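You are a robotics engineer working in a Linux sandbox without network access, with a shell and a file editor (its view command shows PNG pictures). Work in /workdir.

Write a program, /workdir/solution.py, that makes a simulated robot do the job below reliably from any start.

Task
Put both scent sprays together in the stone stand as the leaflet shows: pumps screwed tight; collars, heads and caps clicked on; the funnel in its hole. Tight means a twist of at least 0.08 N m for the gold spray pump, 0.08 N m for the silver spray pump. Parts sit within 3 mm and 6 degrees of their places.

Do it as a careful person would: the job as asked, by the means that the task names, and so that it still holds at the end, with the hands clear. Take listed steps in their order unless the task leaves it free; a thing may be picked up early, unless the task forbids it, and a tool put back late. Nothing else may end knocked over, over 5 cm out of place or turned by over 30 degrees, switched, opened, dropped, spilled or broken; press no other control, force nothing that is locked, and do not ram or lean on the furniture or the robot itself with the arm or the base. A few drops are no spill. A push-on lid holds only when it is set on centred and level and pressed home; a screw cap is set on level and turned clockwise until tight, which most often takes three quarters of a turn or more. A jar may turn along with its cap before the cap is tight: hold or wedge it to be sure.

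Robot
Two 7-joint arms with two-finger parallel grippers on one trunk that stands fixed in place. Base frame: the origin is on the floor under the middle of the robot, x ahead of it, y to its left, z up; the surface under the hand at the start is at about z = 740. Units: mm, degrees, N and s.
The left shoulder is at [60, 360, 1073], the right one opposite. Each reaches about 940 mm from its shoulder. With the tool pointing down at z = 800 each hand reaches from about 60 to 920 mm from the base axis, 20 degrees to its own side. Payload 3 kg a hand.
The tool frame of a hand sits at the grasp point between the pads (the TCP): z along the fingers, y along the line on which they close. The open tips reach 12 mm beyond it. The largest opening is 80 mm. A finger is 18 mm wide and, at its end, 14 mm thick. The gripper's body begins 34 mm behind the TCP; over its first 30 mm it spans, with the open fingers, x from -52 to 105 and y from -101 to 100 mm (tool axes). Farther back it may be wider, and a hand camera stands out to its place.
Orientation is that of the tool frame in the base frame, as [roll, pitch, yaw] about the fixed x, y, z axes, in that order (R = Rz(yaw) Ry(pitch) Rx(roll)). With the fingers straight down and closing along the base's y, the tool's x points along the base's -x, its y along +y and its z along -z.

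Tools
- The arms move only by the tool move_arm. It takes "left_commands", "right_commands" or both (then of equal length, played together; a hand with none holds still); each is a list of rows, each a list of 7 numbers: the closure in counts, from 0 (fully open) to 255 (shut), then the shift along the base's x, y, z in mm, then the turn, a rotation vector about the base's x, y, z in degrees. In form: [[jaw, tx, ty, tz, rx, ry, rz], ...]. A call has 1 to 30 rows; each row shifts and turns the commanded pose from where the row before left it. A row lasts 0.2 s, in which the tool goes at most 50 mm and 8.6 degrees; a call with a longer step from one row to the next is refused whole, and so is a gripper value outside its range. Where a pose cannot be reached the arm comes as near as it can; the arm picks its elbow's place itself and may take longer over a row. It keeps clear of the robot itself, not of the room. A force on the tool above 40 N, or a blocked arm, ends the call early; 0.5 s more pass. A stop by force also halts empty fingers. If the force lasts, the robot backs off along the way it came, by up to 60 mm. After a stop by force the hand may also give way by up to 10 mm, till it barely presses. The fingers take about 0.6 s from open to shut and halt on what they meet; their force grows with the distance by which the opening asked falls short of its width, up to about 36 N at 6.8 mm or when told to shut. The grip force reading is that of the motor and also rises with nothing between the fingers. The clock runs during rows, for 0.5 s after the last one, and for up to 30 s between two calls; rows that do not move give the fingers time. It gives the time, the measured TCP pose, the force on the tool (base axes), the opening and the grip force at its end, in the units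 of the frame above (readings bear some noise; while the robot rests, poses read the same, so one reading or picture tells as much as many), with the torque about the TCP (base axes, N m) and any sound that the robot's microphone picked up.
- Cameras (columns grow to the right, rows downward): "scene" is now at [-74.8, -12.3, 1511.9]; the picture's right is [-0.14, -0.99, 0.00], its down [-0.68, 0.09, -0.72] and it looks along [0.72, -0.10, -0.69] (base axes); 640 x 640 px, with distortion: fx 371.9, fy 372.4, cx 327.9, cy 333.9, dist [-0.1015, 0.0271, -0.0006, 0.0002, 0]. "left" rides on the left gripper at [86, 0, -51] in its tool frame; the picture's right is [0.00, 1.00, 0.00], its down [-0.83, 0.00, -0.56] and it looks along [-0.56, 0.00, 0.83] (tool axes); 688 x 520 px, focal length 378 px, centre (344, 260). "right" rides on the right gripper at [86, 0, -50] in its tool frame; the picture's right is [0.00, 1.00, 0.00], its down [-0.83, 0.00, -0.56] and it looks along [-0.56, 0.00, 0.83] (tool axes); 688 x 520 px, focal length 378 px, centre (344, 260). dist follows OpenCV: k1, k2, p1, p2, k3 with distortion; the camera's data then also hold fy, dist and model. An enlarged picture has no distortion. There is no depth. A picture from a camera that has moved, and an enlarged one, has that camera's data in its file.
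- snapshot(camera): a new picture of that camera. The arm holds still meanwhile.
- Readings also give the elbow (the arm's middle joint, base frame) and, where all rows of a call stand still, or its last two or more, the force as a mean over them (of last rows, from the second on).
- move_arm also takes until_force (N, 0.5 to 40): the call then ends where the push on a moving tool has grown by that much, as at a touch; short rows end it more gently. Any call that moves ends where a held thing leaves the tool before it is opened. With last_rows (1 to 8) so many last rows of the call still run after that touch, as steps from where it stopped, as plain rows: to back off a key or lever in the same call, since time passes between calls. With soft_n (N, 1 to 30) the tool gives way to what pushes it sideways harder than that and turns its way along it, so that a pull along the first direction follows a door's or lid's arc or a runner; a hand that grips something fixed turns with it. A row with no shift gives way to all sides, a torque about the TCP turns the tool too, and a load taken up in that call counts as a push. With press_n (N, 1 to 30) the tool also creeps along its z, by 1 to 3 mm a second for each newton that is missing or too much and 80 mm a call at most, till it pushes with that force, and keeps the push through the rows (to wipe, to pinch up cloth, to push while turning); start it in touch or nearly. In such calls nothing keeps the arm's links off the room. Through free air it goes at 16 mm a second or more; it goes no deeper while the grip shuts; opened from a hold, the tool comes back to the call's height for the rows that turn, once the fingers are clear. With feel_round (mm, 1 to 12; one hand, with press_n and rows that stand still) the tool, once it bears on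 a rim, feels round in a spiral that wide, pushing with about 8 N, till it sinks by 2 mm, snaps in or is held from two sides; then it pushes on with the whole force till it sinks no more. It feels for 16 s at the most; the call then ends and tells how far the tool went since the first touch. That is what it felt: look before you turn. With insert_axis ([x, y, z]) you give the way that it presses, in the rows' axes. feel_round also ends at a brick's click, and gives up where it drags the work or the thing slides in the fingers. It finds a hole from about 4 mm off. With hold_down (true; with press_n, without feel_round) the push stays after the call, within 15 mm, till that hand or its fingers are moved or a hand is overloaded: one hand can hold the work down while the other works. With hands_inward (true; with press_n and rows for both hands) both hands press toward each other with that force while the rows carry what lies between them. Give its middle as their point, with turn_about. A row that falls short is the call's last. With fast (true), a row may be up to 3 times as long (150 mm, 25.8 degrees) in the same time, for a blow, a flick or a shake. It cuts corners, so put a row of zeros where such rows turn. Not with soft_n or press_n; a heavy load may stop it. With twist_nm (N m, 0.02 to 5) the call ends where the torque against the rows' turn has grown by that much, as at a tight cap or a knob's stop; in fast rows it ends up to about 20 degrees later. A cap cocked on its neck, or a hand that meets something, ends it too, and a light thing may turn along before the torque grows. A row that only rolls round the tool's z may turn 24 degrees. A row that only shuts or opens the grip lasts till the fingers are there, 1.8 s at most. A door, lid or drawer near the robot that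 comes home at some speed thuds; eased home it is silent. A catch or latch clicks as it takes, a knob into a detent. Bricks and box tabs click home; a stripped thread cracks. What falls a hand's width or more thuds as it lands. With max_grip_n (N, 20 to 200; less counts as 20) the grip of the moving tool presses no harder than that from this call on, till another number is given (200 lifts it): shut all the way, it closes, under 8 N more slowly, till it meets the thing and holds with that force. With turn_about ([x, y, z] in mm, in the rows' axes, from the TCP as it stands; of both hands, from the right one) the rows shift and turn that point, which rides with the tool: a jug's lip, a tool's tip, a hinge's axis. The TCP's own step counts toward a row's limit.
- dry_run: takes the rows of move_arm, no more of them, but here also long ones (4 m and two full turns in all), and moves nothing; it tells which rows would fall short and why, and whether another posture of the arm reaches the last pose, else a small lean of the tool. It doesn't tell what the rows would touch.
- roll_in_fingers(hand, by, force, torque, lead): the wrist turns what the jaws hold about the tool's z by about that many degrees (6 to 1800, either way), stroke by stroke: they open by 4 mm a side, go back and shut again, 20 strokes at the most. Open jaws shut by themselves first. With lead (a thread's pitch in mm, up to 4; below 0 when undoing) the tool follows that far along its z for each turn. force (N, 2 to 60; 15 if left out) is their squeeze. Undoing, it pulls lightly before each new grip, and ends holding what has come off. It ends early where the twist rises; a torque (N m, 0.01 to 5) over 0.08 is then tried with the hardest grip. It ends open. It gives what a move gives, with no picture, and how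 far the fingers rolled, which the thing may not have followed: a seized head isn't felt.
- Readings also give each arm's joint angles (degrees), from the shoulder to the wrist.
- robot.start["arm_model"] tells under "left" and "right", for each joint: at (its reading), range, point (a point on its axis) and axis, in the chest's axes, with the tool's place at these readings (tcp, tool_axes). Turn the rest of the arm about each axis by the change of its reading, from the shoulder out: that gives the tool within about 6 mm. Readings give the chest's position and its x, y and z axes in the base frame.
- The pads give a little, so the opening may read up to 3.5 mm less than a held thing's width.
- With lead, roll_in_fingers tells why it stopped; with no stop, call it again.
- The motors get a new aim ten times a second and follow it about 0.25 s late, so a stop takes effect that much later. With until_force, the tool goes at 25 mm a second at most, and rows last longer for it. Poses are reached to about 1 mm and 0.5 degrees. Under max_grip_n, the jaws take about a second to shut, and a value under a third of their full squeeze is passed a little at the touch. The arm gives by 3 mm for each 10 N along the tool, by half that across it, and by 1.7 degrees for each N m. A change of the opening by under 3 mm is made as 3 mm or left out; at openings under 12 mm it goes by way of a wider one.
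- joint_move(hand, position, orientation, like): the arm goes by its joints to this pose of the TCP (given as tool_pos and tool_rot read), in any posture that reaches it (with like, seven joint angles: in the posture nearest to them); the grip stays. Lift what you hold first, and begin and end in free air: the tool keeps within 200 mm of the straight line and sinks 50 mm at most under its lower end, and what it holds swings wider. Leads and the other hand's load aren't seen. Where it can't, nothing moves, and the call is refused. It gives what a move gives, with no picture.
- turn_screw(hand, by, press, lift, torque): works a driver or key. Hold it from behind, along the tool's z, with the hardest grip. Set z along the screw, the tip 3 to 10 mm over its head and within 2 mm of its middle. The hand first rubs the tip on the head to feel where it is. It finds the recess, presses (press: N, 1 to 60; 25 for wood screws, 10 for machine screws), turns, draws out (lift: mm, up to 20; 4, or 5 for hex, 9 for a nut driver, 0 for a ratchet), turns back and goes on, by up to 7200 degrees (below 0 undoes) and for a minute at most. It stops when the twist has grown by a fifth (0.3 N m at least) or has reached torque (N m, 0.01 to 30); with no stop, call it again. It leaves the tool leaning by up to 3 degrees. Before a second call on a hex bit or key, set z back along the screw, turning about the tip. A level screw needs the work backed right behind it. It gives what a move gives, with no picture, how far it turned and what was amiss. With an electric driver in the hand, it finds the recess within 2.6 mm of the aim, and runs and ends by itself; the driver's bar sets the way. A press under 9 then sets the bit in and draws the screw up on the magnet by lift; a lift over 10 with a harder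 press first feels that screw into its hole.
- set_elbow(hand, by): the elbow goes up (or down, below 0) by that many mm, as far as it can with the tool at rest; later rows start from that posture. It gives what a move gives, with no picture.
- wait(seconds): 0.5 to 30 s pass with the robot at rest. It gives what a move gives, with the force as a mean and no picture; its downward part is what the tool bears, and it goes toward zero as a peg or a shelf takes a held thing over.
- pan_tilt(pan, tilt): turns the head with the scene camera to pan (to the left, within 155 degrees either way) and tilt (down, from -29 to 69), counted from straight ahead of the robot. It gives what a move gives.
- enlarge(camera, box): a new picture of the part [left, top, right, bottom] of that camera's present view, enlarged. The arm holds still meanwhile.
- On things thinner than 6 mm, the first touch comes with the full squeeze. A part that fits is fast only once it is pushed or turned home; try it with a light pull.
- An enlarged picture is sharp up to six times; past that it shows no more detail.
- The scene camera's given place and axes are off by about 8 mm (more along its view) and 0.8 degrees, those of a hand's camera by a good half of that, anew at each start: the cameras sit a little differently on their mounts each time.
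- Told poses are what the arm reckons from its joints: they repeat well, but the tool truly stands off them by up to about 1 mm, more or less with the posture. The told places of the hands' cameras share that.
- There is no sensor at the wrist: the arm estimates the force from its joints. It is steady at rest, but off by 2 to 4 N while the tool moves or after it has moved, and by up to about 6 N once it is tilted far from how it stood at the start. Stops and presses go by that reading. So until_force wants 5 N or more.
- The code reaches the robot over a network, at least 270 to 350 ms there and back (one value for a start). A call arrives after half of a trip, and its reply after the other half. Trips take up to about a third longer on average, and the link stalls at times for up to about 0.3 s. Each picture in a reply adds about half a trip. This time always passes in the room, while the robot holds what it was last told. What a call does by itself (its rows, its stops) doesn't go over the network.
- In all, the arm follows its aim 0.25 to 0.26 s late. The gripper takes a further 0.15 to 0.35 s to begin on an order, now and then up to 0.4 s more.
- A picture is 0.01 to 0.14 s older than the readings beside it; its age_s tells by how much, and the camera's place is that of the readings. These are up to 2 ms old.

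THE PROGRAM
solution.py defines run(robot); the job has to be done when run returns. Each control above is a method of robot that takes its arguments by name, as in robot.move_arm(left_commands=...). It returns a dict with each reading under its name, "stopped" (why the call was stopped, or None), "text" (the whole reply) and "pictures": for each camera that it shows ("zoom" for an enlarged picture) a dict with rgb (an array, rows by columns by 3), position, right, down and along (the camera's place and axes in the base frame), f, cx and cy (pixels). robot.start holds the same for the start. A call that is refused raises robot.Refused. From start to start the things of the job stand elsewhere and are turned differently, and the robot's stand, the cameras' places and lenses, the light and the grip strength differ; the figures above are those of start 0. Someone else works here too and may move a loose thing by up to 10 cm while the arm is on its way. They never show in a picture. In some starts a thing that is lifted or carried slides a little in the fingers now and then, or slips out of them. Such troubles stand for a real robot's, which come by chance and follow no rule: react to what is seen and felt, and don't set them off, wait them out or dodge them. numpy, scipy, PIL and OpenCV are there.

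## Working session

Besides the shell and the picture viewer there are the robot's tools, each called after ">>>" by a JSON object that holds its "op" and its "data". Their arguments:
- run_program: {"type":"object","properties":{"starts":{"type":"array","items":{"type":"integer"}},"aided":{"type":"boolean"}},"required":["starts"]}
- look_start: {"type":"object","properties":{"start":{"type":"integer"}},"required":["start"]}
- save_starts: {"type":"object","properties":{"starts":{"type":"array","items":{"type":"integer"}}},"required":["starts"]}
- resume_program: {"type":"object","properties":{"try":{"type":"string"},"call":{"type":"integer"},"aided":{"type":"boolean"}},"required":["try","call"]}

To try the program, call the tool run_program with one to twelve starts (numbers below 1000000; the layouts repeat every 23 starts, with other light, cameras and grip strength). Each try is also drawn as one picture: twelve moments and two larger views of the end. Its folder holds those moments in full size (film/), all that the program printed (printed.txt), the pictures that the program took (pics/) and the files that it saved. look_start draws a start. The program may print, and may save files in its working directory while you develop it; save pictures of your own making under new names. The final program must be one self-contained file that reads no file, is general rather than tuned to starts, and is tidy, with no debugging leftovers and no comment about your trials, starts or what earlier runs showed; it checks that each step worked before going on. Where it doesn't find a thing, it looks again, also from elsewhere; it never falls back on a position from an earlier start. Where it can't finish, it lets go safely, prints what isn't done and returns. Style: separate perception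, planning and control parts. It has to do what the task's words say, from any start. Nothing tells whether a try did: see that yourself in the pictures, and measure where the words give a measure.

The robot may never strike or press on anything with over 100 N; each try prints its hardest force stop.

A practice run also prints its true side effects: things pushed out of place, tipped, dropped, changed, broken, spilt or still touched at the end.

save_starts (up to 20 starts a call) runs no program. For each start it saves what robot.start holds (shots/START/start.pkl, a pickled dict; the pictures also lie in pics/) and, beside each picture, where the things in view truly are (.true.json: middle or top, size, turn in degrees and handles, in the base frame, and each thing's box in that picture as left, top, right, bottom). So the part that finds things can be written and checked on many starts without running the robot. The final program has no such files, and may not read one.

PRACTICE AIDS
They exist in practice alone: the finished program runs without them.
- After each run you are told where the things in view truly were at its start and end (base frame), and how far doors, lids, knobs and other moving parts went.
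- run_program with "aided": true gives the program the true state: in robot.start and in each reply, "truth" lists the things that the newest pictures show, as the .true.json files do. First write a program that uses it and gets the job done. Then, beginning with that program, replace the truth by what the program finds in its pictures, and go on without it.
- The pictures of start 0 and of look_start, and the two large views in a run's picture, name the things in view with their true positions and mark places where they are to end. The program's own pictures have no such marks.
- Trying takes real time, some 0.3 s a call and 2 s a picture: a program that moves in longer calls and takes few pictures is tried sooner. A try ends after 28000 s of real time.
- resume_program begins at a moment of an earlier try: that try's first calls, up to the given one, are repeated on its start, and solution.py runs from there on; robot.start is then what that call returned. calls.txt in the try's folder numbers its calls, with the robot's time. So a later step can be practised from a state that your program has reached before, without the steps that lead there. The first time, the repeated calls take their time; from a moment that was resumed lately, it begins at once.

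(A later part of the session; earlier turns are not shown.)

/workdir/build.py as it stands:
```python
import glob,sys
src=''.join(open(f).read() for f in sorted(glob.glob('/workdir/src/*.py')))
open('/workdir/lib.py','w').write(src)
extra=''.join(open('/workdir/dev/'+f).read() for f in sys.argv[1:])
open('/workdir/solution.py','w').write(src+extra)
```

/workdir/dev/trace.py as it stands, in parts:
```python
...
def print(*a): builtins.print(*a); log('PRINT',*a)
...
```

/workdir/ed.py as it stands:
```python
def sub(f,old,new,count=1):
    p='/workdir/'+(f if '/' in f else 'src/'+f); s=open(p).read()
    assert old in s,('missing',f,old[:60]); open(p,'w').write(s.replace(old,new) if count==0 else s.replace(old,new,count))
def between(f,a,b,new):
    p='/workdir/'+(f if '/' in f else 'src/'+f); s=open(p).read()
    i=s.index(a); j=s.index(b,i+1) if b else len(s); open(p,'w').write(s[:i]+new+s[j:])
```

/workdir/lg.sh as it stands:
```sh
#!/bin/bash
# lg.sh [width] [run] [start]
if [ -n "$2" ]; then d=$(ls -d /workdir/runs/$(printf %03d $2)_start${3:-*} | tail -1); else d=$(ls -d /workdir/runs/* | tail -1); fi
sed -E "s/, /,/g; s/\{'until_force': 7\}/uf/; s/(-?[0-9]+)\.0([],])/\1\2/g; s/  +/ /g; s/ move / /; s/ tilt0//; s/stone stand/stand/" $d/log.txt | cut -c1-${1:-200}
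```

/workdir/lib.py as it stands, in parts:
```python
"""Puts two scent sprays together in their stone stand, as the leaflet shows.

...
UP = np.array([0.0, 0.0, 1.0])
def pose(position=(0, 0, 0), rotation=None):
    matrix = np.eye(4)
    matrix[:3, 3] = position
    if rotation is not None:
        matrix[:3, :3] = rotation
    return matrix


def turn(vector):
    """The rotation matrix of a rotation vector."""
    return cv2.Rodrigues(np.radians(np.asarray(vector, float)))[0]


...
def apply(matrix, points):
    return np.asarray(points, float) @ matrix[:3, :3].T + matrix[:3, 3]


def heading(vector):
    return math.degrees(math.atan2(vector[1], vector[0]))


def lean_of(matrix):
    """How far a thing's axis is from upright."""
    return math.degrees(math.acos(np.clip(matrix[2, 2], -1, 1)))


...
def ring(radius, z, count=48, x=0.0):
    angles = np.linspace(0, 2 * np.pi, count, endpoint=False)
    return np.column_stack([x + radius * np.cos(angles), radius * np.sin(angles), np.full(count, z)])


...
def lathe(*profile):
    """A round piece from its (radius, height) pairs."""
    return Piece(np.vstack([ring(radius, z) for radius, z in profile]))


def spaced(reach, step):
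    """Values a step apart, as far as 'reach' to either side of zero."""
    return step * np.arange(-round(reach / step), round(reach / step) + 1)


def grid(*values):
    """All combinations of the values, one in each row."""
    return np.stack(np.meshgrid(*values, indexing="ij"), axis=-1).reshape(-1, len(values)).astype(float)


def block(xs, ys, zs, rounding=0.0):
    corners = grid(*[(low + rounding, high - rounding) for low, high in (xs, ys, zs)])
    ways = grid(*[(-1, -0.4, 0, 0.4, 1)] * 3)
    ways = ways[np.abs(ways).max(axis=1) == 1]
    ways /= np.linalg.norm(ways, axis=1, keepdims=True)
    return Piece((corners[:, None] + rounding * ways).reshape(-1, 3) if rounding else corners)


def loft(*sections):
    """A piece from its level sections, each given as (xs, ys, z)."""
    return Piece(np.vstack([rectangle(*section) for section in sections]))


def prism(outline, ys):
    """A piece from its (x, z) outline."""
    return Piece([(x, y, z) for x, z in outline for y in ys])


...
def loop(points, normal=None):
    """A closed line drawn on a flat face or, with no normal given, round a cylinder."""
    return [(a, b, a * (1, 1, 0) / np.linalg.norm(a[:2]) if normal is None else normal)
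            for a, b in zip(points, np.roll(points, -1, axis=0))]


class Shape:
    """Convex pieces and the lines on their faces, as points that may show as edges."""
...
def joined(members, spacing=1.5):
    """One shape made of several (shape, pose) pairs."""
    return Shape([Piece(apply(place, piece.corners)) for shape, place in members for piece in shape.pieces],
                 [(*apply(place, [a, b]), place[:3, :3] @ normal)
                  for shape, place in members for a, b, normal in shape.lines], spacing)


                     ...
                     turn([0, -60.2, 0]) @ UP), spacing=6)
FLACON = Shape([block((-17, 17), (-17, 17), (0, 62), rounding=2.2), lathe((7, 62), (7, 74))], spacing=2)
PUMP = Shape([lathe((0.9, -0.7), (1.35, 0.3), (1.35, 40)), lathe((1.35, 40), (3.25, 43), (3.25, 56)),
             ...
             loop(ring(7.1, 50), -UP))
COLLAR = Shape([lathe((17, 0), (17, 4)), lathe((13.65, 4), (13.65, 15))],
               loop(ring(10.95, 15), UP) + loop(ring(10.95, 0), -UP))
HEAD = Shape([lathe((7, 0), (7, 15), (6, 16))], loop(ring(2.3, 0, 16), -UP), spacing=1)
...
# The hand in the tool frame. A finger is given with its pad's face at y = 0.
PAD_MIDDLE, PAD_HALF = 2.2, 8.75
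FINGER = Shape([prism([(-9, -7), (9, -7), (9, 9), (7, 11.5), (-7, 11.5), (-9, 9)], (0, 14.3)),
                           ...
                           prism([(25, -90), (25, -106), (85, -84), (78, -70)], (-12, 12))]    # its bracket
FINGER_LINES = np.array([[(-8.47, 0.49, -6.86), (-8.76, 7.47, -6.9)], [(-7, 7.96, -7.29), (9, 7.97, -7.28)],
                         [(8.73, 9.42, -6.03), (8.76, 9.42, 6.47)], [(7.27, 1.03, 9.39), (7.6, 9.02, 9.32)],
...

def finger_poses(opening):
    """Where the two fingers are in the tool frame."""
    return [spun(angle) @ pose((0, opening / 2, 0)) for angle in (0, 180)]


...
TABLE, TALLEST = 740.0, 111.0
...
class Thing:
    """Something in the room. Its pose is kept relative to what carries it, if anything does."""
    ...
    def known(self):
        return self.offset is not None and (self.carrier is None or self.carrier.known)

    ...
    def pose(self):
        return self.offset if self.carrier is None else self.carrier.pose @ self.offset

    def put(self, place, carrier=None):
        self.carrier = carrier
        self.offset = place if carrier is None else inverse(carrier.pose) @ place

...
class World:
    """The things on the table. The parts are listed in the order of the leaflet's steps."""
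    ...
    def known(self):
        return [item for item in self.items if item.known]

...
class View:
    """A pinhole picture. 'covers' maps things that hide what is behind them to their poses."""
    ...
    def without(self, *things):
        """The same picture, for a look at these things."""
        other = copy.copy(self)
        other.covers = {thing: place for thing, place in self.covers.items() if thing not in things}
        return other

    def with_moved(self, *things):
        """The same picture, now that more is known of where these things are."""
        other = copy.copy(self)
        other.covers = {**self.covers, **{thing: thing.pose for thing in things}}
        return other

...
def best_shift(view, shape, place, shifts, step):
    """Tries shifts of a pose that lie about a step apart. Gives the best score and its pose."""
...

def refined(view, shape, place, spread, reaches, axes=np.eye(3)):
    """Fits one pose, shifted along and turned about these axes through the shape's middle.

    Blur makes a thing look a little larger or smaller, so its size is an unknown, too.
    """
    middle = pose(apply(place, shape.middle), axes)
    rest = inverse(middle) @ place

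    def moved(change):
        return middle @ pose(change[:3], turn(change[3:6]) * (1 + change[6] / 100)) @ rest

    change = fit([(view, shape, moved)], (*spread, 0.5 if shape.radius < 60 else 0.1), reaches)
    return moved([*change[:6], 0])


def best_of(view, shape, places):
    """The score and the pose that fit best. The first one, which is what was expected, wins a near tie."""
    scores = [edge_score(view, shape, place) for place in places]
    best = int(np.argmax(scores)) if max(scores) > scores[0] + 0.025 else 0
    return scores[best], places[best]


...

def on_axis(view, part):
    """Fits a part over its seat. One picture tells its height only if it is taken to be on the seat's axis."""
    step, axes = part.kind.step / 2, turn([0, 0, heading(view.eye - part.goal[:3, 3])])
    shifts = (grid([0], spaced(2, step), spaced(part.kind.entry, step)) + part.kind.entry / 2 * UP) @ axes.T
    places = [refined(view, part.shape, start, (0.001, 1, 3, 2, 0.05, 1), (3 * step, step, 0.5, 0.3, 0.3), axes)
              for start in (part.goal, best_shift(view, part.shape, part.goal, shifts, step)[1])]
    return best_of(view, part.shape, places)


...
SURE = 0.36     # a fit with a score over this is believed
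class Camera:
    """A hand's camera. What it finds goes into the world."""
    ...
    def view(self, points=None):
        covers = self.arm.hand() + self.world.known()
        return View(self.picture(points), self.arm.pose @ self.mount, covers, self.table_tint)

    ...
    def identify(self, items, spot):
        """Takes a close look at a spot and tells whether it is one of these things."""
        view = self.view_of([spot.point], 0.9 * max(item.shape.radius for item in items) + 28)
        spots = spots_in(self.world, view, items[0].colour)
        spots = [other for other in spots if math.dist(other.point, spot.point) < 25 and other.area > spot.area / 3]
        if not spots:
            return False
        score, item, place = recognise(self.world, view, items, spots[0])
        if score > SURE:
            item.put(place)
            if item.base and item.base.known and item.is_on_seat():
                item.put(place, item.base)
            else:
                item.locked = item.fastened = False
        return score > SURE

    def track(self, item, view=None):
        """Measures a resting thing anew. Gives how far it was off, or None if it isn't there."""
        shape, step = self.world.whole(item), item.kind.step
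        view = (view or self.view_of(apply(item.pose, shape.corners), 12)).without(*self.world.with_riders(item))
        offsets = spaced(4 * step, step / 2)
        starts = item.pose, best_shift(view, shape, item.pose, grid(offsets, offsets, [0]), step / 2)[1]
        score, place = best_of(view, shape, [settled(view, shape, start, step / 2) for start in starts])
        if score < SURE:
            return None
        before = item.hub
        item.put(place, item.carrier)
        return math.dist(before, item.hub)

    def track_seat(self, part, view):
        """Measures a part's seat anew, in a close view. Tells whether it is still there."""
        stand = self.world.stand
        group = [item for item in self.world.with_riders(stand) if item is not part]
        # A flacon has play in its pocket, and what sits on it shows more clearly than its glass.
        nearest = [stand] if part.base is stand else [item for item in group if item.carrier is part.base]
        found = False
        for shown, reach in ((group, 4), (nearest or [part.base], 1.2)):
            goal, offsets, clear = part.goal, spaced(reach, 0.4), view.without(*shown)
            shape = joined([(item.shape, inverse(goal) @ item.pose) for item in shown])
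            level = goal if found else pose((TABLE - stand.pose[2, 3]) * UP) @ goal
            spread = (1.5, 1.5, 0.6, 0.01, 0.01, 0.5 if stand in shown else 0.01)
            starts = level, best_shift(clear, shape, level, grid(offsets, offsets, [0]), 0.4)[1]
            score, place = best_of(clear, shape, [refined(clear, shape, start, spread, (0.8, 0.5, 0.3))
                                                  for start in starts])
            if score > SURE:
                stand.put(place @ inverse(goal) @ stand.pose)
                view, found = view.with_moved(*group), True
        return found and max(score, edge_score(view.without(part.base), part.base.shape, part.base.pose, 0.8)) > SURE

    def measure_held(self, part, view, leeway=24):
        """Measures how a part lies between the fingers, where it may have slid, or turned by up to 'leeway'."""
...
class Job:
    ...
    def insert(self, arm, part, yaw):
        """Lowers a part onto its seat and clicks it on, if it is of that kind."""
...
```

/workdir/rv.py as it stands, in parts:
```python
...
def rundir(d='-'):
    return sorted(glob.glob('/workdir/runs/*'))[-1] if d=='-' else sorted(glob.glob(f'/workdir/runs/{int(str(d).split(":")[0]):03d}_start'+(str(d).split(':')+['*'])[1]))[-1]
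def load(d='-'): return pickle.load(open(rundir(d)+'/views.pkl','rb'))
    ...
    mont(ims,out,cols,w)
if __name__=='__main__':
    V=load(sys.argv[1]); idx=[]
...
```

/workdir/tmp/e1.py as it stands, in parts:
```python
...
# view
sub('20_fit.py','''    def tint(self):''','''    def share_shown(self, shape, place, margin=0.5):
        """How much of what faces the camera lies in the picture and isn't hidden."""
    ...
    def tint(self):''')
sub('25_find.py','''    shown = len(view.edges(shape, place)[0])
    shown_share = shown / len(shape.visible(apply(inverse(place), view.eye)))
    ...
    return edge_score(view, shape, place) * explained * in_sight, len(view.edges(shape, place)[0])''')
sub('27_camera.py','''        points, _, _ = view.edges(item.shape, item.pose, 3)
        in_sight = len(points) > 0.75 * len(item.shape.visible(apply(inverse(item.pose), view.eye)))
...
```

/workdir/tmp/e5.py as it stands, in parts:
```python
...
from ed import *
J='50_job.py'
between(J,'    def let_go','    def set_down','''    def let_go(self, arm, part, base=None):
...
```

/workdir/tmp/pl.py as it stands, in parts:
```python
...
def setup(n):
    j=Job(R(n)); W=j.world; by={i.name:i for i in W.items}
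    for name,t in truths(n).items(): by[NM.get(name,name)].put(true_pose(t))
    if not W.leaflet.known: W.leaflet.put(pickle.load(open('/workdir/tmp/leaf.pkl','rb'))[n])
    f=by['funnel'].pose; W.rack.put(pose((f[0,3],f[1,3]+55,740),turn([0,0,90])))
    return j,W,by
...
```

```bash
cd /workdir && cp lib.py tmp/lib_old.py && cat > tmp/e6.py <<'E'
import sys; sys.path.insert(0,'/workdir')
from ed import *
import re,numpy as np
J='50_job.py'
# finger model moved by (0.8, 0, 0.9)
L=np.array([[(-8.47, 0.49, -6.86), (-8.76, 7.47, -6.9)], [(-7, 7.96, -7.29), (9, 7.97, -7.28)],
 [(8.73, 9.42, -6.03), (8.76, 9.42, 6.47)], [(7.27, 1.03, 9.39), (7.6, 9.02, 9.32)],
 [(-8.77, 0.09, -6.39), (-8.71, 0, -0.99)], [(9.21, 8.44, -8.32), (10.88, 21.22, -30.28)],
 [(-8.77, 8.33, -8.17), (-11.5, 21.52, -30.07)], [(9, 16.15, -8.19), (11.51, 28.37, -30.14)]])+(0.78,0,0.9)
f=lambda l:'['+', '.join('('+', '.join(f'{v:.2f}'.rstrip('0').rstrip('.') for v in p)+')' for p in l)+']'
txt='FINGER_LINES = np.array(['+(',\n'+' '*25).join(f(L[i])+', '+f(L[i+1]) for i in range(0,8,2))+'])\n\n\n'
between('10_shapes.py','FINGER_LINES = ','def finger_poses',txt)
between('10_shapes.py','PAD_MIDDLE, PAD_HALF =','PALM = ','''PAD_MIDDLE, PAD_HALF = 3.0, 8.75
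FINGER = Shape([prism([(-9.3, -6.5), (9.3, -6.5), (9.3, 10), (7.3, 12.4), (-7.3, 12.4), (-9.3, 10)], (0, 14.3)),
                loft(((-9.8, 9.8), (8, 15.5), -6.5), ((-12.3, 12.3), (21, 31), -34))], spacing=4)
''')
sub('20_fit.py','def refined(view, shape, place, spread, reaches, axes=np.eye(3)):','def refined(view, shape, place, spread, reaches, axes=np.eye(3), shift=np.zeros(3)):')
sub('20_fit.py','''    Blur makes a thing look''','''    It is expected at 'place', and the fit begins a 'shift' from there.
    Blur makes a thing look''')
sub('20_fit.py','0.5 if shape.radius < 60 else 0.1), reaches)','0.5 if shape.radius < 60 else 0.1), reaches,\n                 start=[*shift @ axes, 0, 0, 0, 0])')
sub('25_find.py','''def on_axis(view, part):''','''def followed(view, shape, place, step, reach, turning):
    """Fits anew a resting thing that may be up to 'reach' off: (score, pose).

    Its height is left some play, as the hand may truly be higher or lower than it reads.
    """
    lying = 20 < lean_of(place) < 160
    axes = turn([0, 0, heading(place[:3, 2])]) if lying else np.eye(3)
    spread, reaches = (2, 2, 0.8, 0.01, 1.0 if lying else 0.01, turning), (2 * step, step + 0.2, 0.5, 0.3, 0.3)
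    shifts = grid(spaced(reach, step), spaced(reach, step), [0]) @ view.camera[:3, :3].T
    rough = best_shift(view, shape, place, shifts, step)[1]
    return best_of(view, shape, [refined(view, shape, place, spread, reaches, axes, (start - place)[:3, 3])
                                 for start in (place, rough)])


def on_axis(view, part):''')
C='27_camera.py'
between(C,'        offsets = spaced(4 * step, step / 2)','        if score < SURE:','''        score, place = followed(view, shape, item.pose, step / 2, 4 * step, 4)
''')
between(C,'            goal, offsets, clear =','            if score > SURE:\n                stand.put','''            goal = part.goal
            shape = joined([(item.shape, inverse(goal) @ item.pose) for item in shown])
            level = goal if found else pose((TABLE - stand.pose[2, 3]) * UP) @ goal
            score, place = followed(view.without(*shown), shape, level, 0.4, reach, 0.5 if stand in shown else 0.01)
''')
E
python3 tmp/e6.py; python3 build.py trace.py; export OMP_NUM_THREADS=1; cat > tmp/d9.py <<'E'
import sys,time; sys.path.insert(0,'/workdir'); sys.path.insert(0,'/workdir/tmp')
import rv, lib, lib_old, pickle, numpy as np, collections, cv2, math
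class C: pass
def reb(L,r,shift):
    W=L.World(); arm=C(); arm.known=True; arm.carrier=None; arm.pose=r['tool']; arm.rides_on=lambda _:False; by={i.name:i for i in W.items}
    S=r['tool']@L.pose(shift)@L.inverse(r['tool'])
    for i in W.items:
        if i.name in r['world']:
            P,c=r['world'][i.name]; i.put(S@P if c==r['side'] else P, by[c] if c in by else (arm if c==r['side'] else None))
    hand=[L.Thing(L.FINGER,arm,p) for p in L.finger_poses(r['opening'])]+[L.Thing(L.PALM,arm,L.pose())]
    v=L.View(dict(rgb=cv2.imdecode(r['jpg'],1),f=r['f'],cx=r['c'][0],cy=r['c'][1]),S@r['cam'],hand+W.known(),r['tint'])
    c=C(); c.arm=arm; c.world=W; return W,by,c,v
if __name__=='__main__':
  out=collections.defaultdict(list)
  for run in sys.argv[1:]:
    V=rv.load(run)
    for k,r in enumerate(V):
        names=[n for n,_ in r['fits']]
        held=[n for n in names if r['world'].get(n,(0,0))[1]==r['side']]
        for L,sh in ((lib_old,(0,0,0)),(lib,(.78,0,.9))):
            if held and 'stone stand' in names and held[0] in r['truth']:
                W,by,c,v=reb(L,r,sh); p=by[held[0]]
                if p.base.name not in r['truth']: continue
                L.Camera.measure_held(c,p,v,1); ok=L.Camera.track_seat(c,p,v.with_moved(p))
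                e=(L.apply(p.pose,p.shape.middle)-r['truth'][p.name]['centre'])-(L.apply(p.base.pose,p.base.shape.middle)-r['truth'][p.base.name]['centre'])
                fw=-r['tool'][:2,0]*np.sign(-r['tool'][2,2]); fw/=np.linalg.norm(fw)
                out['seat '+p.name.split()[-1],L.__name__].append([e[:2]@fw,np.cross(e[:2],fw),e[2],ok])
            elif len(names)==1 and not held and names[0] in r['world'] and names[0] in r['truth'] and r['world'][names[0]][1] is None:
                W,by,c,v=reb(L,r,sh); p=by[names[0]]; ok=L.Camera.track(c,p,v) is not None
                e=L.apply(p.pose,p.shape.middle)-r['truth'][p.name]['centre']; fw=-r['tool'][:2,0]; fw/=np.linalg.norm(fw)
                out[('grip' if np.linalg.norm(p.hub-r['tool'][:3,3])<25 else 'stand' if p is W.stand else 'hover'),L.__name__].append([e[:2]@fw,np.cross(e[:2],fw),e[2],ok])
  for k in sorted(out):
    a=np.array(out[k],float); print(k,len(a),'mean',a.mean(0).round(2),'sd',a[:,:3].std(0).round(2),'max',np.abs(a[:,:3]).max(0).round(1))
E
(python3 tmp/d9.py 27:8 27:15 27:7 27:9 > tmp/a.txt 2>&1 & python3 tmp/d9.py 27:10 27:12 27:13 27:14 26:5 > tmp/b.txt 2>&1; wait); cat tmp/a.txt; echo; cat tmp/b.txt
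```

```text
/workdir/tmp/d9.py:31: DeprecationWarning: Arrays of 2-dimensional vectors are deprecated. Use arrays of 3-dimensional vectors instead. (deprecated in NumPy 2.0)
  out[('grip' if np.linalg.norm(p.hub-r['tool'][:3,3])<25 else 'stand' if p is W.stand else 'hover'),L.__name__].append([e[:2]@fw,np.cross(e[:2],fw),e[2],ok])
/workdir/tmp/d9.py:27: DeprecationWarning: Arrays of 2-dimensional vectors are deprecated. Use arrays of 3-dimensional vectors instead. (deprecated in NumPy 2.0)
  out['seat '+p.name.split()[-1],L.__name__].append([e[:2]@fw,np.cross(e[:2],fw),e[2],ok])
('grip', 'lib') 68 mean [-0.05  0.09  0.34  1.  ] sd [0.6  0.37 0.52] max [1.6 1.  1.2]
('grip', 'lib_old') 68 mean [1.36 0.07 0.68 1.  ] sd [0.81 0.42 0.63] max [4.6 1.  1.8]
('hover', 'lib') 65 mean [ 1.17 -0.08 -0.24  1.  ] sd [4.03 0.47 0.63] max [15.3  1.2  1.6]
('hover', 'lib_old') 65 mean [ 2.3  -0.08  0.16  1.  ] sd [4.14 0.48 0.52] max [16.   1.2  1.3]
('seat cap', 'lib') 33 mean [-0.03  0.14  0.23  1.  ] sd [1.01 0.35 0.79] max [2.6 0.8 1.8]
('seat cap', 'lib_old') 33 mean [-0.57  0.21  0.7   1.  ] sd [0.96 0.47 0.81] max [2.8 1.9 2.2]
('seat collar', 'lib') 20 mean [-0.64 -0.38  0.84  1.  ] sd [0.46 0.32 0.4 ] max [1.5 1.  1.4]
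('seat collar', 'lib_old') 20 mean [-0.98 -0.33  1.17  1.  ] sd [0.32 0.3  0.47] max [1.5 0.9 1.8]
('seat flacon', 'lib') 26 mean [0.57 0.03 0.29 1.  ] sd [0.67 0.48 0.78] max [1.9 0.9 2.5]
('seat flacon', 'lib_old') 26 mean [ 0.32 -0.08  0.48  0.96] sd [1.5  0.75 0.91] max [6.4 3.  2.9]
('seat funnel', 'lib') 9 mean [-0.42  0.08  0.66  1.  ] sd [1.28 0.32 0.34] max [2.2 0.6 1.1]
('seat funnel', 'lib_old') 9 mean [-0.66  0.03  0.77  1.  ] sd [1.3  0.37 0.33] max [2.2 0.7 1.3]
('seat head', 'lib') 25 mean [0.46 0.23 0.03 1.  ] sd [1.1  0.4  0.49] max [4.5 1.  0.8]
('seat head', 'lib_old') 25 mean [0.11 0.26 0.31 1.  ] sd [1.11 0.39 0.6 ] max [4.1 1.  1.5]
('seat pump', 'lib') 33 mean [-0.36 -0.11  2.15  0.97] sd [1.17 0.58 9.99] max [ 2.6  1.5 58.6]
('seat pump', 'lib_old') 33 mean [-0.35 -0.12  2.54  0.97] sd [ 1.07  0.59 10.16] max [ 2.4  1.6 59.7]
('stand', 'lib') 44 mean [-0.08 -0.09  0.06  1.  ] sd [0.75 0.57 0.82] max [1.7 1.3 2.2]
('stand', 'lib_old') 44 mean [ 0.55 -0.01  0.77  1.  ] sd [0.96 0.73 0.56] max [2.7 2.9 2.1]

/workdir/tmp/d9.py:31: DeprecationWarning: Arrays of 2-dimensional vectors are deprecated. Use arrays of 3-dimensional vectors instead. (deprecated in NumPy 2.0)
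  out[('grip' if np.linalg.norm(p.hub-r['tool'][:3,3])<25 else 'stand' if p is W.stand else 'hover'),L.__name__].append([e[:2]@fw,np.cross(e[:2],fw),e[2],ok])
/workdir/tmp/d9.py:27: DeprecationWarning: Arrays of 2-dimensional vectors are deprecated. Use arrays of 3-dimensional vectors instead. (deprecated in NumPy 2.0)
  out['seat '+p.name.split()[-1],L.__name__].append([e[:2]@fw,np.cross(e[:2],fw),e[2],ok])
('grip', 'lib') 79 mean [ 0.7  -0.44 -0.02  0.99] sd [7.76 4.07 0.72] max [68.9 36.1  1.7]
('grip', 'lib_old') 79 mean [ 1.77 -0.43  0.54  0.99] sd [7.63 4.07 0.8 ] max [68.9 36.1  2. ]
('hover', 'lib') 62 mean [-0.13 -0.04 -0.23  1.  ] sd [0.65 0.67 0.81] max [1.9 2.2 2. ]
('hover', 'lib_old') 62 mean [ 0.94 -0.04  0.21  1.  ] sd [0.61 0.67 0.59] max [2.8 2.2 1.3]
('seat cap', 'lib') 39 mean [0.07 0.03 0.15 1.  ] sd [0.53 0.33 0.44] max [1.4 0.8 1. ]
('seat cap', 'lib_old') 39 mean [-0.23  0.02  0.49  1.  ] sd [0.51 0.33 0.48] max [1.6 0.8 1.5]
('seat collar', 'lib') 41 mean [-0.37 -0.24  0.77  1.  ] sd [0.43 0.46 0.43] max [1.3 1.2 1.6]
('seat collar', 'lib_old') 41 mean [-0.4  -0.24  0.81  1.  ] sd [0.38 0.46 0.45] max [1.3 1.2 2.3]
('seat flacon', 'lib') 25 mean [ 1.16 -0.08  0.03  1.  ] sd [0.69 0.43 0.5 ] max [2.7 1.1 1. ]
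('seat flacon', 'lib_old') 25 mean [ 1.25 -0.15 -0.05  1.  ] sd [0.68 0.43 0.42] max [2.7 1.1 0.9]
('seat funnel', 'lib') 21 mean [-0.79 -0.14  1.7   1.  ] sd [1.15 0.85 1.06] max [3.4 1.2 4.2]
('seat funnel', 'lib_old') 21 mean [-0.72 -0.13  1.58  1.  ] sd [1.14 0.83 0.95] max [3.3 1.7 4. ]
('seat head', 'lib') 34 mean [-0.21 -0.04  0.04  1.  ] sd [0.42 0.34 0.42] max [0.9 0.7 1. ]
('seat head', 'lib_old') 34 mean [-0.48 -0.05  0.33  1.  ] sd [0.44 0.33 0.35] max [1.3 0.6 1. ]
('seat pump', 'lib') 55 mean [-1.79 -0.06 -0.49  1.  ] sd [3.52 0.43 1.52] max [10.4  1.1  6.3]
('seat pump', 'lib_old') 55 mean [-1.96 -0.05 -0.48  1.  ] sd [3.8  0.44 1.32] max [13.3  1.2  5. ]
('stand', 'lib') 57 mean [-0.34 -0.16 -0.33  1.  ] sd [0.64 0.69 0.59] max [2.1 1.5 1.5]
('stand', 'lib_old') 57 mean [ 0.43 -0.17  0.41  1.  ] sd [0.74 0.7  0.45] max [2.4 1.5 1.4]
```

```bash
cd /workdir && export OMP_NUM_THREADS=1; for r in "27 13" "27 14" "26 5"; do ./lg.sh 130 $r | grep -E "held .* pump|^ seat |== line_up.*pump" | grep -A1 -E "slant -[456]" | sed -E 's/True //; s/\[[0-9. ]*\] (True|False)?//' | grep -v "^--" | head -14; echo; done
```

```text
 held gold pump v45 s0.75 o[-49.19 0.38 33.15] slant -60.3 spin 0.0 T[750,19] [840,913] 
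== line_up right gold pump 135.0 64 1.0
 held gold pump v46 s0.77 o[-49.15 0.39 33.19] slant -60.3 spin 0.0 T[750,19] [825,899] tilt1 
 seat v46 s0.67 goal [747.44 20.98 760.68] miss [ 1.04 -0.78 64.19] lean 0.4 
 held gold pump v47 s0.77 o[-49.28 0.39 33.17] slant -60.4 spin 0.0 T[750,20] [825,899] tilt1 
 seat v47 s0.66 goal [747.5 20.92 760.73] miss [ 0.84 0.2 64.02] lean 0.3 
 held gold pump v48 s0.78 o[-49.24 0.41 33.18] slant -60.3 spin 0.0 T[749,20] [784,858] tilt1 
 seat v48 s0.73 goal [747.25 20.47 761.83] miss [ 0.14 0.31 22.07] lean 0.3 

 held silver pump v66 s0.61 o[-51.41 0.02 36.87] slant -60.1 spin 0.0 T[615,59] [838,911] tilt1 
== line_up right silver pump 150.0 64 1.0
 held silver pump v67 s0.59 o[-51.4 -0.02 36.84] slant -60.1 spin 0.0 T[616,61] [825,898] 
 seat v67 s0.70 goal [613.91 61.67 761.03] miss [ 0.47 0.26 64.12] lean 0.3 
 held silver pump v68 s0.60 o[-51.35 -0.02 36.9 ] slant -60.1 spin 0.0 T[615,61] [784,857] 
 seat v68 s0.73 goal [613.49 61.23 761.17] miss [ 0.35 -0.04 23.23] lean 0.2 

 held silver pump v59 s0.60 o[-49.16 0.02 35. ] slant -60.1 spin 0.0 T[481,-106] [850,923] 
== line_up right silver pump -15.0 64 1.0
 held silver pump v60 s0.55 o[-49.36 -0.07 35.16] slant -60.1 spin 0.0 T[484,-104] [826,899] 
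 seat v60 s0.73 goal [ 485.34 -105.2 761.27] miss [-0.87 0.36 64.01] lean 0.2 
 held silver pump v61 s0.56 o[-49.14 -0.02 35.23] slant -59.9 spin 0.0 T[485,-104] [785,858] 
 seat v61 s0.70 goal [ 485.33 -105.49 761.18] miss [ 0.48 0.74 23.35] lean 0.1 
 held silver pump v62 s0.55 o[-49.24 -0.02 35.25] slant -60.0 spin 0.0 T[485,-104] [785,858] 
 seat v62 s0.69 goal [ 485.79 -105.3 760.96] miss [-0.09 0.93 23.59] lean 0.4 
 held silver pump v63 s0.56 o[-49.19 0.03 35.19] slant -60.0 spin 0.0 T[485,-104] [785,858] 
 seat v63 s0.69 goal [ 485.4 -104.99 761.42] miss [ 0.49 0.09 23.09] lean 0.1 
 held silver pump v64 s0.56 o[-49.21 0.04 35.27] slant -59.9 spin 0.0 T[484,-104] [784,857] 
 seat v64 s0.69 goal [ 485.05 -104.55 761.24] miss [-0.12 -0.04 22.51] lean 0.1 
```

```bash
cd /workdir && export OMP_NUM_THREADS=1; cp lib.py tmp/lib_old.py; python3 - <<'E'
import sys; sys.path.insert(0,'/workdir')
from ed import *
sub('10_shapes.py','block((-17, 17), (-17, 17), (0, 62), rounding=2.2), lathe((7, 62), (7, 74))','block((-16.9, 16.9), (-16.9, 16.9), (0, 62), rounding=2.2), lathe((7, 62), (7, 74))')
sub('10_shapes.py','lathe((17, 0), (17, 4)), lathe((13.65, 4), (13.65, 15))','lathe((17.13, 0), (17.13, 4)), lathe((13.76, 4), (13.76, 15))')
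sub('10_shapes.py','loop(ring(10.95, 15), UP) + loop(ring(10.95, 0), -UP)','loop(ring(11, 15), UP) + loop(ring(11, 0), -UP)')
sub('tmp/d9.py','(lib_old,(0,0,0))','(lib_old,(.78,0,.9))')
sub('tmp/d9.py','np.cross(e[:2],fw)','e[0]*fw[1]-e[1]*fw[0]',0)
sub('tmp/d9.py',"                out['seat '","                if abs(e).max()>2.6:\n                    if L is lib: print(run,k,p.name,e.round(1),end='; ')\n                    continue\n                out['seat '")
sub('tmp/d9.py',"elif len(names)==1","elif 0 and len(names)==1")
E
python3 build.py trace.py; (python3 tmp/d9.py 27:8 27:15 27:7 27:9 > tmp/a.txt 2>&1 & python3 tmp/d9.py 27:10 27:12 27:13 27:14 26:5 > tmp/b.txt 2>&1; wait); cat tmp/a.txt tmp/b.txt | grep -v "cap'\|head'.*old\|funnel'.*old" | cut -c1-700
```

```text
('seat collar', 'lib') 20 mean [-0.16 -0.4   0.54  1.  ] sd [0.44 0.32 0.41] max [1.2 1.  1.3]
('seat collar', 'lib_old') 20 mean [-0.64 -0.38  0.84  1.  ] sd [0.46 0.32 0.4 ] max [1.5 1.  1.4]
('seat flacon', 'lib') 26 mean [0.24 0.03 0.42 1.  ] sd [0.7  0.46 0.72] max [2.  0.9 2.4]
('seat flacon', 'lib_old') 26 mean [0.57 0.03 0.29 1.  ] sd [0.67 0.48 0.78] max [1.9 0.9 2.5]
('seat funnel', 'lib') 9 mean [-0.34  0.09  0.63  1.  ] sd [1.3  0.32 0.37] max [2.2 0.5 1.1]
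('seat head', 'lib') 24 mean [-0.12  0.23  0.31  1.  ] sd [0.77 0.39 0.59] max [1.6 1.  1.3]
('seat pump', 'lib') 32 mean [ 0.11 -0.16  0.39  1.  ] sd [1.14 0.55 0.48] max [2.7 1.6 1.2]
('seat pump', 'lib_old') 31 mean [-0.32 -0.16  0.36  1.  ] sd [1.12 0.56 0.49] max [2.5 1.5 1.3]
('seat collar', 'lib') 41 mean [ 0.16 -0.24  0.43  1.  ] sd [0.41 0.46 0.44] max [1.2 1.2 1.5]
('seat collar', 'lib_old') 41 mean [-0.37 -0.24  0.77  1.  ] sd [0.43 0.46 0.43] max [1.3 1.2 1.6]
('seat flacon', 'lib') 25 mean [ 0.9  -0.09  0.15  1.  ] sd [0.76 0.45 0.46] max [2.4 1.1 1. ]
('seat flacon', 'lib_old') 25 mean [ 1.16 -0.08  0.03  1.  ] sd [0.69 0.43 0.5 ] max [2.7 1.1 1. ]
('seat funnel', 'lib') 17 mean [-0.38 -0.02  1.17  1.  ] sd [0.92 0.85 0.4 ] max [2.1 1.4 1.8]
('seat head', 'lib') 34 mean [-0.65 -0.05  0.37  1.  ] sd [0.41 0.34 0.42] max [1.3 0.7 1.3]
('seat pump', 'lib') 39 mean [ 0.35 -0.04  0.2   1.  ] sd [0.88 0.43 0.47] max [2.4 1.1 1.3]
('seat pump', 'lib_old') 41 mean [ 0.11 -0.02  0.23  1.  ] sd [0.97 0.42 0.47] max [2.4 1.1 1.3]
```

```bash
cd /workdir && wc -l src/*.py && cat src/50_job.py
```

```text
   25 src/00_head.py
  237 src/10_shapes.py
  137 src/15_things.py
  235 src/20_fit.py
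  134 src/25_find.py
  149 src/27_camera.py
  403 src/30_plan.py
  122 src/40_arm.py
  364 src/50_job.py
 1806 total
# =============================================================================
# 5. The job
# =============================================================================

TIGHT = 0.2     # N m: well over the 0.08 that is asked for
PITCH = 2.0
LOOKOUTS = np.array([[540, 190, 1040, 0, 8], [430, 150, 1040, 0, -8], [660, 330, 1040, -10, 0], [520, 380, 1000, 20, -5],
                     [620, 40, 1040, -40, 0], [400, 60, 1000, -50, -15], [640, 420, 960, -70, 10]], float)


class Job:
    def __init__(self, robot):
        self.world = World()
        self.arms = [Arm(robot, side) for side in ("left", "right")]
        self.cameras = {arm: Camera(arm, self.world) for arm in self.arms}
        self.planner = Planner(self.world, self.arms)
        self.troubles = (Setback, robot.Refused)
        self.aim = None     # the arm at work and the pose that it is going for

    # ---- getting about

    def travel(self, arm, goal):
        """Takes a hand over the goal, and as far down to it as is free. The other hand makes way."""
        for other in self.arms:
            if other is not arm:
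                self.park(other)
        self.fly(arm, goal)

    def park(self, arm):
        if math.dist(arm.spec[:3], arm.reach.rest[:3]) > 20:
            self.fly(arm, arm.reach.rest)
        if arm.twisted:
            arm.untangle()

    def fly(self, arm, goal):
        part = self.held_by(arm)
        load = apply(part.offset, part.shape.corners) if part else None
        way = self.planner.route(arm, arm.spec, goal, part, load)
        if not arm.can_follow(way):
            arm.untangle()
            way = self.planner.route(arm, arm.spec, goal, part, load)
        if way[0][2] > arm.spec[2] + 3:
            arm.rise(way[0][2] - arm.spec[2], 15)
        if not part:
            arm.jaw = 0
        arm.move(way[1])

    def held_by(self, arm):
        return next((part for part in self.world.parts if part.carrier is arm), None)

    # ---- looking

    def prepare(self):
        """Calibrates both cameras on their fingers and takes a first look."""
        for arm, camera in self.cameras.items():
            for lookout in LOOKOUTS[1:4]:
                if camera.calibrate():
                    break
                arm.move(arm.reach.on_side(lookout))
            camera.overview()

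    def survey(self):
        """Looks over the table, from one place after another, till nothing is missing."""
        lost = [item.last_pose for item in self.world.items if not item.known and item.last_pose is not None]
        views = [(arm, arm.reach.on_side(lookout)) for lookout in LOOKOUTS for arm in self.arms]
        if lost:
            views.sort(key=lambda view: math.dist(view[1][:2] + (60, 0), lost[0][:2, 3]))
        for arm, lookout in views:
            if all(item.known for item in self.world.items):
                return
            if not any(self.held_by(other) for other in self.arms if other is not arm):
                try:
                    self.travel(arm, lookout)
                except self.troubles as trouble:
                    print(trouble)
                self.cameras[arm].scan(self.cameras[arm].overview())

    def look_for(self, arm, item):
        """Finds a thing anew from where the hand is, and looks again till it keeps its place."""
        camera = self.cameras[arm]
        for _ in range(4):
            item.lose()
            camera.scan(camera.view())
            if not item.known:
                break
            for _ in range(2):
                moved = camera.track(item)
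                if moved is not None and moved < 1.5:
                    return
        raise Setback(f"the {item.name} isn't where it was")

    # ---- the steps for one part

    def approach(self, part, aims):
        """Takes a hand over a part and looks at it, till the plan fits what is seen. Gives that plan, or None."""
        for _ in range(4):
            move = self.planner.plan(part, aims)
            if move is None:
                return None
            self.aim = move.arm, move.start
            self.travel(move.arm, raised(move.start, part.top + 45 - move.start[2]))
            expected = move.grip_pose(part)
            if part.carrier is part.base:
                self.inspect(move.arm, part)
            else:
                self.look_for(move.arm, part)
            change = difference(move.grip_pose(part), expected)
            if np.linalg.norm(change[:3]) < 6 and np.abs(change[3:]).max() < 5:
                return move
        raise Setback("it keeps lying otherwise than planned")

    def take(self, part, move):
        """Grips a part as planned."""
        arm, camera, seated = move.arm, self.cameras[move.arm], part.carrier is part.base
        arm.open_to(move.grip.width + Planner.SPREAD)
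        arm.move(raised(move.grip_pose(part), part.top + 22 - move.grip_pose(part)[2]), step=20)
        for _ in range(3):
            touched = arm.feel_to(move.grip_pose(part))
            if touched and arm.spec[2] > move.grip_pose(part)[2] + 2:
                raise Setback("the fingers met something on the way down")
            if not seated and camera.can_see(part) and camera.track(part) is None:
                part.lose()
                raise Setback("it isn't between the fingers")
            miss = move.grip_pose(part) - arm.spec
            if np.linalg.norm(miss[:3]) < 1.2 or touched:
                break
        arm.open_to(0)
        if not (0.6 * move.grip.width if move.aim == "away" else move.grip.width - 4) < arm.opening < move.grip.width + 1.5:
            part.lose()
            raise Setback(f"the fingers shut to {arm.opening} mm, not on the part")
        place = part.pose.copy()
        place[:3, 3] -= arm.pose[:3, 1] * ((part.hub - arm.pose[:3, 3]) @ arm.pose[:3, 1])
        part.put(place, arm)
        arm.sounds.clear()

    def deliver(self, arm, part):
        """Carries a held part over its seat, if this hand can put it there. Gives the hand's yaw, or None."""
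        camera = self.cameras[arm]
        for _ in range(3):
            move = self.planner.plan(part, ["seat"]) if part.base.known else None
            if move is None:
                return None
            self.travel(arm, raised(move.end, part.kind.free + 14))
            self.aim = arm, move.end
            view, goal, offset = camera.view(), part.goal, part.offset
            if camera.track(self.world.stand, view) is None:
                self.find_stand(arm)
            elif not camera.measure_held(part, camera.view_of(apply(part.pose, part.shape.corners), 14)):
                return None
            elif (math.dist(goal[:3, 3], part.goal[:3, 3]) < 5 and math.dist(offset[:3, 3], part.offset[:3, 3]) < 3
                  and np.linalg.norm(turn_between(offset, part.offset)) < 5):
                return move.end[3] + move.grip.spin
        return None

    def find_stand(self, arm):
        self.world.stand.lose()
        self.survey()

    def line_up(self, arm, part, yaw, height, tolerance):
        """Holds a part over its seat, correcting by pictures that show both."""
        camera, touches = self.cameras[arm], 0
        for _ in range(5):
            spec = Grip.of_held(part, arm.opening).specs(facing_near(part.kind, part.goal, yaw))[0]
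            if arm.feel_to(raised(spec, height)):
                arm.rise(4)
                touches += 1
            if touches == 2:
                raise Setback("it catches on something on the way down")
            view = camera.view_of_seat(part)
            # Once a pump's tube is in the flacon, a picture tells little of how it leans.
            half_hidden = part.kind.fastening == "screw" and part.off_seat()[1] < part.kind.free
            if not (half_hidden and camera.measure_held(part, view, 1) or camera.measure_held(part, view)):
                raise Setback("it can't be made out between the fingers")
            if not camera.track_seat(part, view.with_moved(part)):
                arm.rise(max(part.kind.free + 14 - part.off_seat()[1], 1))
                part.base.lose()
                self.world.stand.lose()
                raise Setback("its seat isn't where it was")
            beside, above, lean = part.off_seat()
            if beside < tolerance and abs(above - height) < 1.5 and lean < 1.5:
                return

    def insert(self, arm, part, yaw):
        """Lowers a part onto its seat and clicks it on, if it is of that kind."""
        kind = part.kind
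        for tries_left in (3, 2, 1, 0):
            if part.off_seat()[1] > kind.free > kind.entry:
                self.line_up(arm, part, yaw, kind.free + 4, 1.0)
            self.line_up(arm, part, yaw, kind.entry + 3, 0.45)
            arm.lower(part.off_seat()[1] + 1.5, 1.5)
            gone_in = self.work_in(arm, part)
            if kind.fastening == "click" and (gone_in or not tries_left):
                self.click(arm)
                # What has been pressed part way on may be wedged: pulling it would lift the flacon out.
                gone_in = arm.heard("snap") or part.off_seat()[1] < kind.entry - 2
            if gone_in:
                return
            arm.rise((kind.free if kind.fastening == "screw" else kind.entry) + 4 - part.off_seat()[1], 4)
        raise Setback("it doesn't go in")

    def work_in(self, arm, part):
        """Pushes a held part lightly and feels round, as long as it sinks. Tells whether it has gone in."""
        if part.off_seat()[1] > part.kind.loose:
            arm.press(8, rows=5)
        before = np.inf
        while part.kind.loose < part.off_seat()[1] < before - 1:
            before = part.off_seat()[1]
            arm.press(10, feel_round=2.5)
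        return part.off_seat()[1] < part.kind.loose

    def click(self, arm):
        """Presses a held part home and eases off again."""
        arm.press(18)
        arm.press(30)
        arm.press(2, rows=5)

    def tighten(self, arm, part):
        """Screws a part down. Tells whether it is tight.

        The twist reading is rough, so a stop counts only near where the thread should end.
        """
        if part.locked:     # it stuck too high before: it is cocked on the neck
            arm.screw(-240, -PITCH, TIGHT)
        left, stops = 360 * (part.off_seat()[1] / PITCH + 0.5), 0
        for _ in range(14):
            rolled, stopped = arm.screw(round(max(left - 150, 90)), PITCH if left > 240 else 0.2, TIGHT)
            left -= rolled
            stops += stopped and left < 450
            if stops >= (3 if left > 0 else 2) or left < -450:    # a weak grip only slips at the thread's end
                return True
        return False

    def fasten(self, arm, part):
        """Finishes a part that was taken where it sat on its seat."""
        if part.kind.fastening == "click":
            self.work_in(arm, part)
            self.click(arm)
        part.locked = part.kind.fastening != "screw" or self.tighten(arm, part)

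    def let_go(self, arm, part, base=None):
        """Opens the fingers and lifts the hand off. Shutting them then tells whether the part clung to one."""
        part.put(part.pose, base)
        width, lift = arm.opening + Planner.LET_GO + 1, max(part.top + 20 - arm.pose[2, 3], 10)
        for wider in (0, 4, 8):
            arm.open_to(width + wider)
            arm.rise(lift, 8)
            arm.open_to(0)
            if arm.opening < 5:
                break
            arm.lower(lift, 3)
        arm.open_to(width)

    def set_down(self, arm, part, spec=None):
        """Puts a held part down at a free place."""
        if spec is None:
            self.survey()
            move = self.planner.plan(part, ["stopover"]) if part.base.known else None
            places = self.planner.relief(part).free_places(1) or [part.hub[:2]]
            spec = move.end if move else arm.spec + (*(places[0] - part.hub[:2]), 0, 0, 0)
        self.travel(arm, spec)
        arm.lower(part.bottom - TABLE + 1.5, 3)
        self.let_go(arm, part)

    def inspect(self, arm, part):
        """Looks whether a part is on its seat, and how high."""
        camera = self.cameras[arm]
        view = camera.view_of_seat(part)
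        camera.track_seat(part, view)
        if not camera.measure_seated(part, view) or not part.is_on_seat():
            part.lose()
            self.world.stand.lose()
            raise Setback("it isn't on its seat")

    def move_aside(self, part):
        move = self.approach(part, ASIDE) if part else None
        if move is None:
            raise Setback("there is no room for the hand")
        self.take(part, move)
        self.set_down(move.arm, part, move.end)

    def advance(self, part):
        """Takes a part one move nearer to being fastened on its seat."""
        if not (part.known and part.base.known):
            raise Setback("it or its seat isn't found")
        move = self.approach(part, ANYWHERE)
        if move is None:
            return self.move_aside(self.planner.hindrance(part))
        arm, was_seated = move.arm, part.carrier is part.base
        self.take(part, move)
        if move.aim != "seat":
            return self.set_down(arm, part, move.end)
        if was_seated:
            self.fasten(arm, part)
        else:
            yaw = self.deliver(arm, part)
            if yaw is None:
                return self.set_down(arm, part)
            self.insert(arm, part, yaw)
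            part.locked = part.kind.fastening == "rest" or arm.heard("snap")
        self.let_go(arm, part, part.base)
        self.inspect(arm, part)
        _, above, lean = part.off_seat()
        if part.locked and above < 2.8 and lean < 4:
            part.fastened, part.offset = True, pose(part.seat)

    def recover(self):
        """Gets both hands empty, both arms into a good posture, and looks for what is missing."""
        for arm in self.arms:
            part = self.held_by(arm)
            if part:
                arm.open_to(0)
                if arm.opening < 5:
                    part.lose()
                elif part.base.known and part.is_on_seat():
                    self.let_go(arm, part, part.base)
                else:
                    self.set_down(arm, part)
            elif arm.jaw == 255:
                arm.open_to(arm.opening + Planner.SPREAD)
            if arm.twisted:
                self.park(arm)
        self.survey()

    def attempt(self, step, *arguments):
        """Runs a step and tells whether it went well. If not, the pose that was being tried is shunned."""
        self.aim = None
        try:
            step(*arguments)
            return True
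        except self.troubles as trouble:
            print(*[item.name + ":" for item in arguments if isinstance(item, Item)], trouble)
            if self.aim:
                self.planner.shunned[self.aim[0]].append(self.aim[1])
            return False

    def undone(self):
        return [part for part in self.world.parts if not (part.fastened and part.known)]

    def clear_the_way(self):
        """Fetches out the parts that the growing sprays would shut in."""
        for part in self.planner.boxed_in():
            any(self.attempt(self.recover) and part.known and self.attempt(self.move_aside, part) for _ in range(3))

    def run(self):
        for step in (self.prepare, self.recover, self.clear_the_way):
            self.attempt(step)
        tries = dict.fromkeys(self.world.parts, 0)
        while max(tries.values()) < 14:
            ready = self.attempt(self.recover)
            if not self.undone():
                break
            part = self.undone()[0]
            tries[part] += 1
            if ready:
                self.attempt(self.advance, part)
        any(self.attempt(self.recover) for _ in range(3))
        for arm in self.arms:
            self.attempt(self.park, arm)
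        undone = [part.name for part in self.undone()]
        print("Not done: " + ", ".join(undone) if undone else "Both sprays are put together.")


def run(robot):
    Job(robot).run()
```

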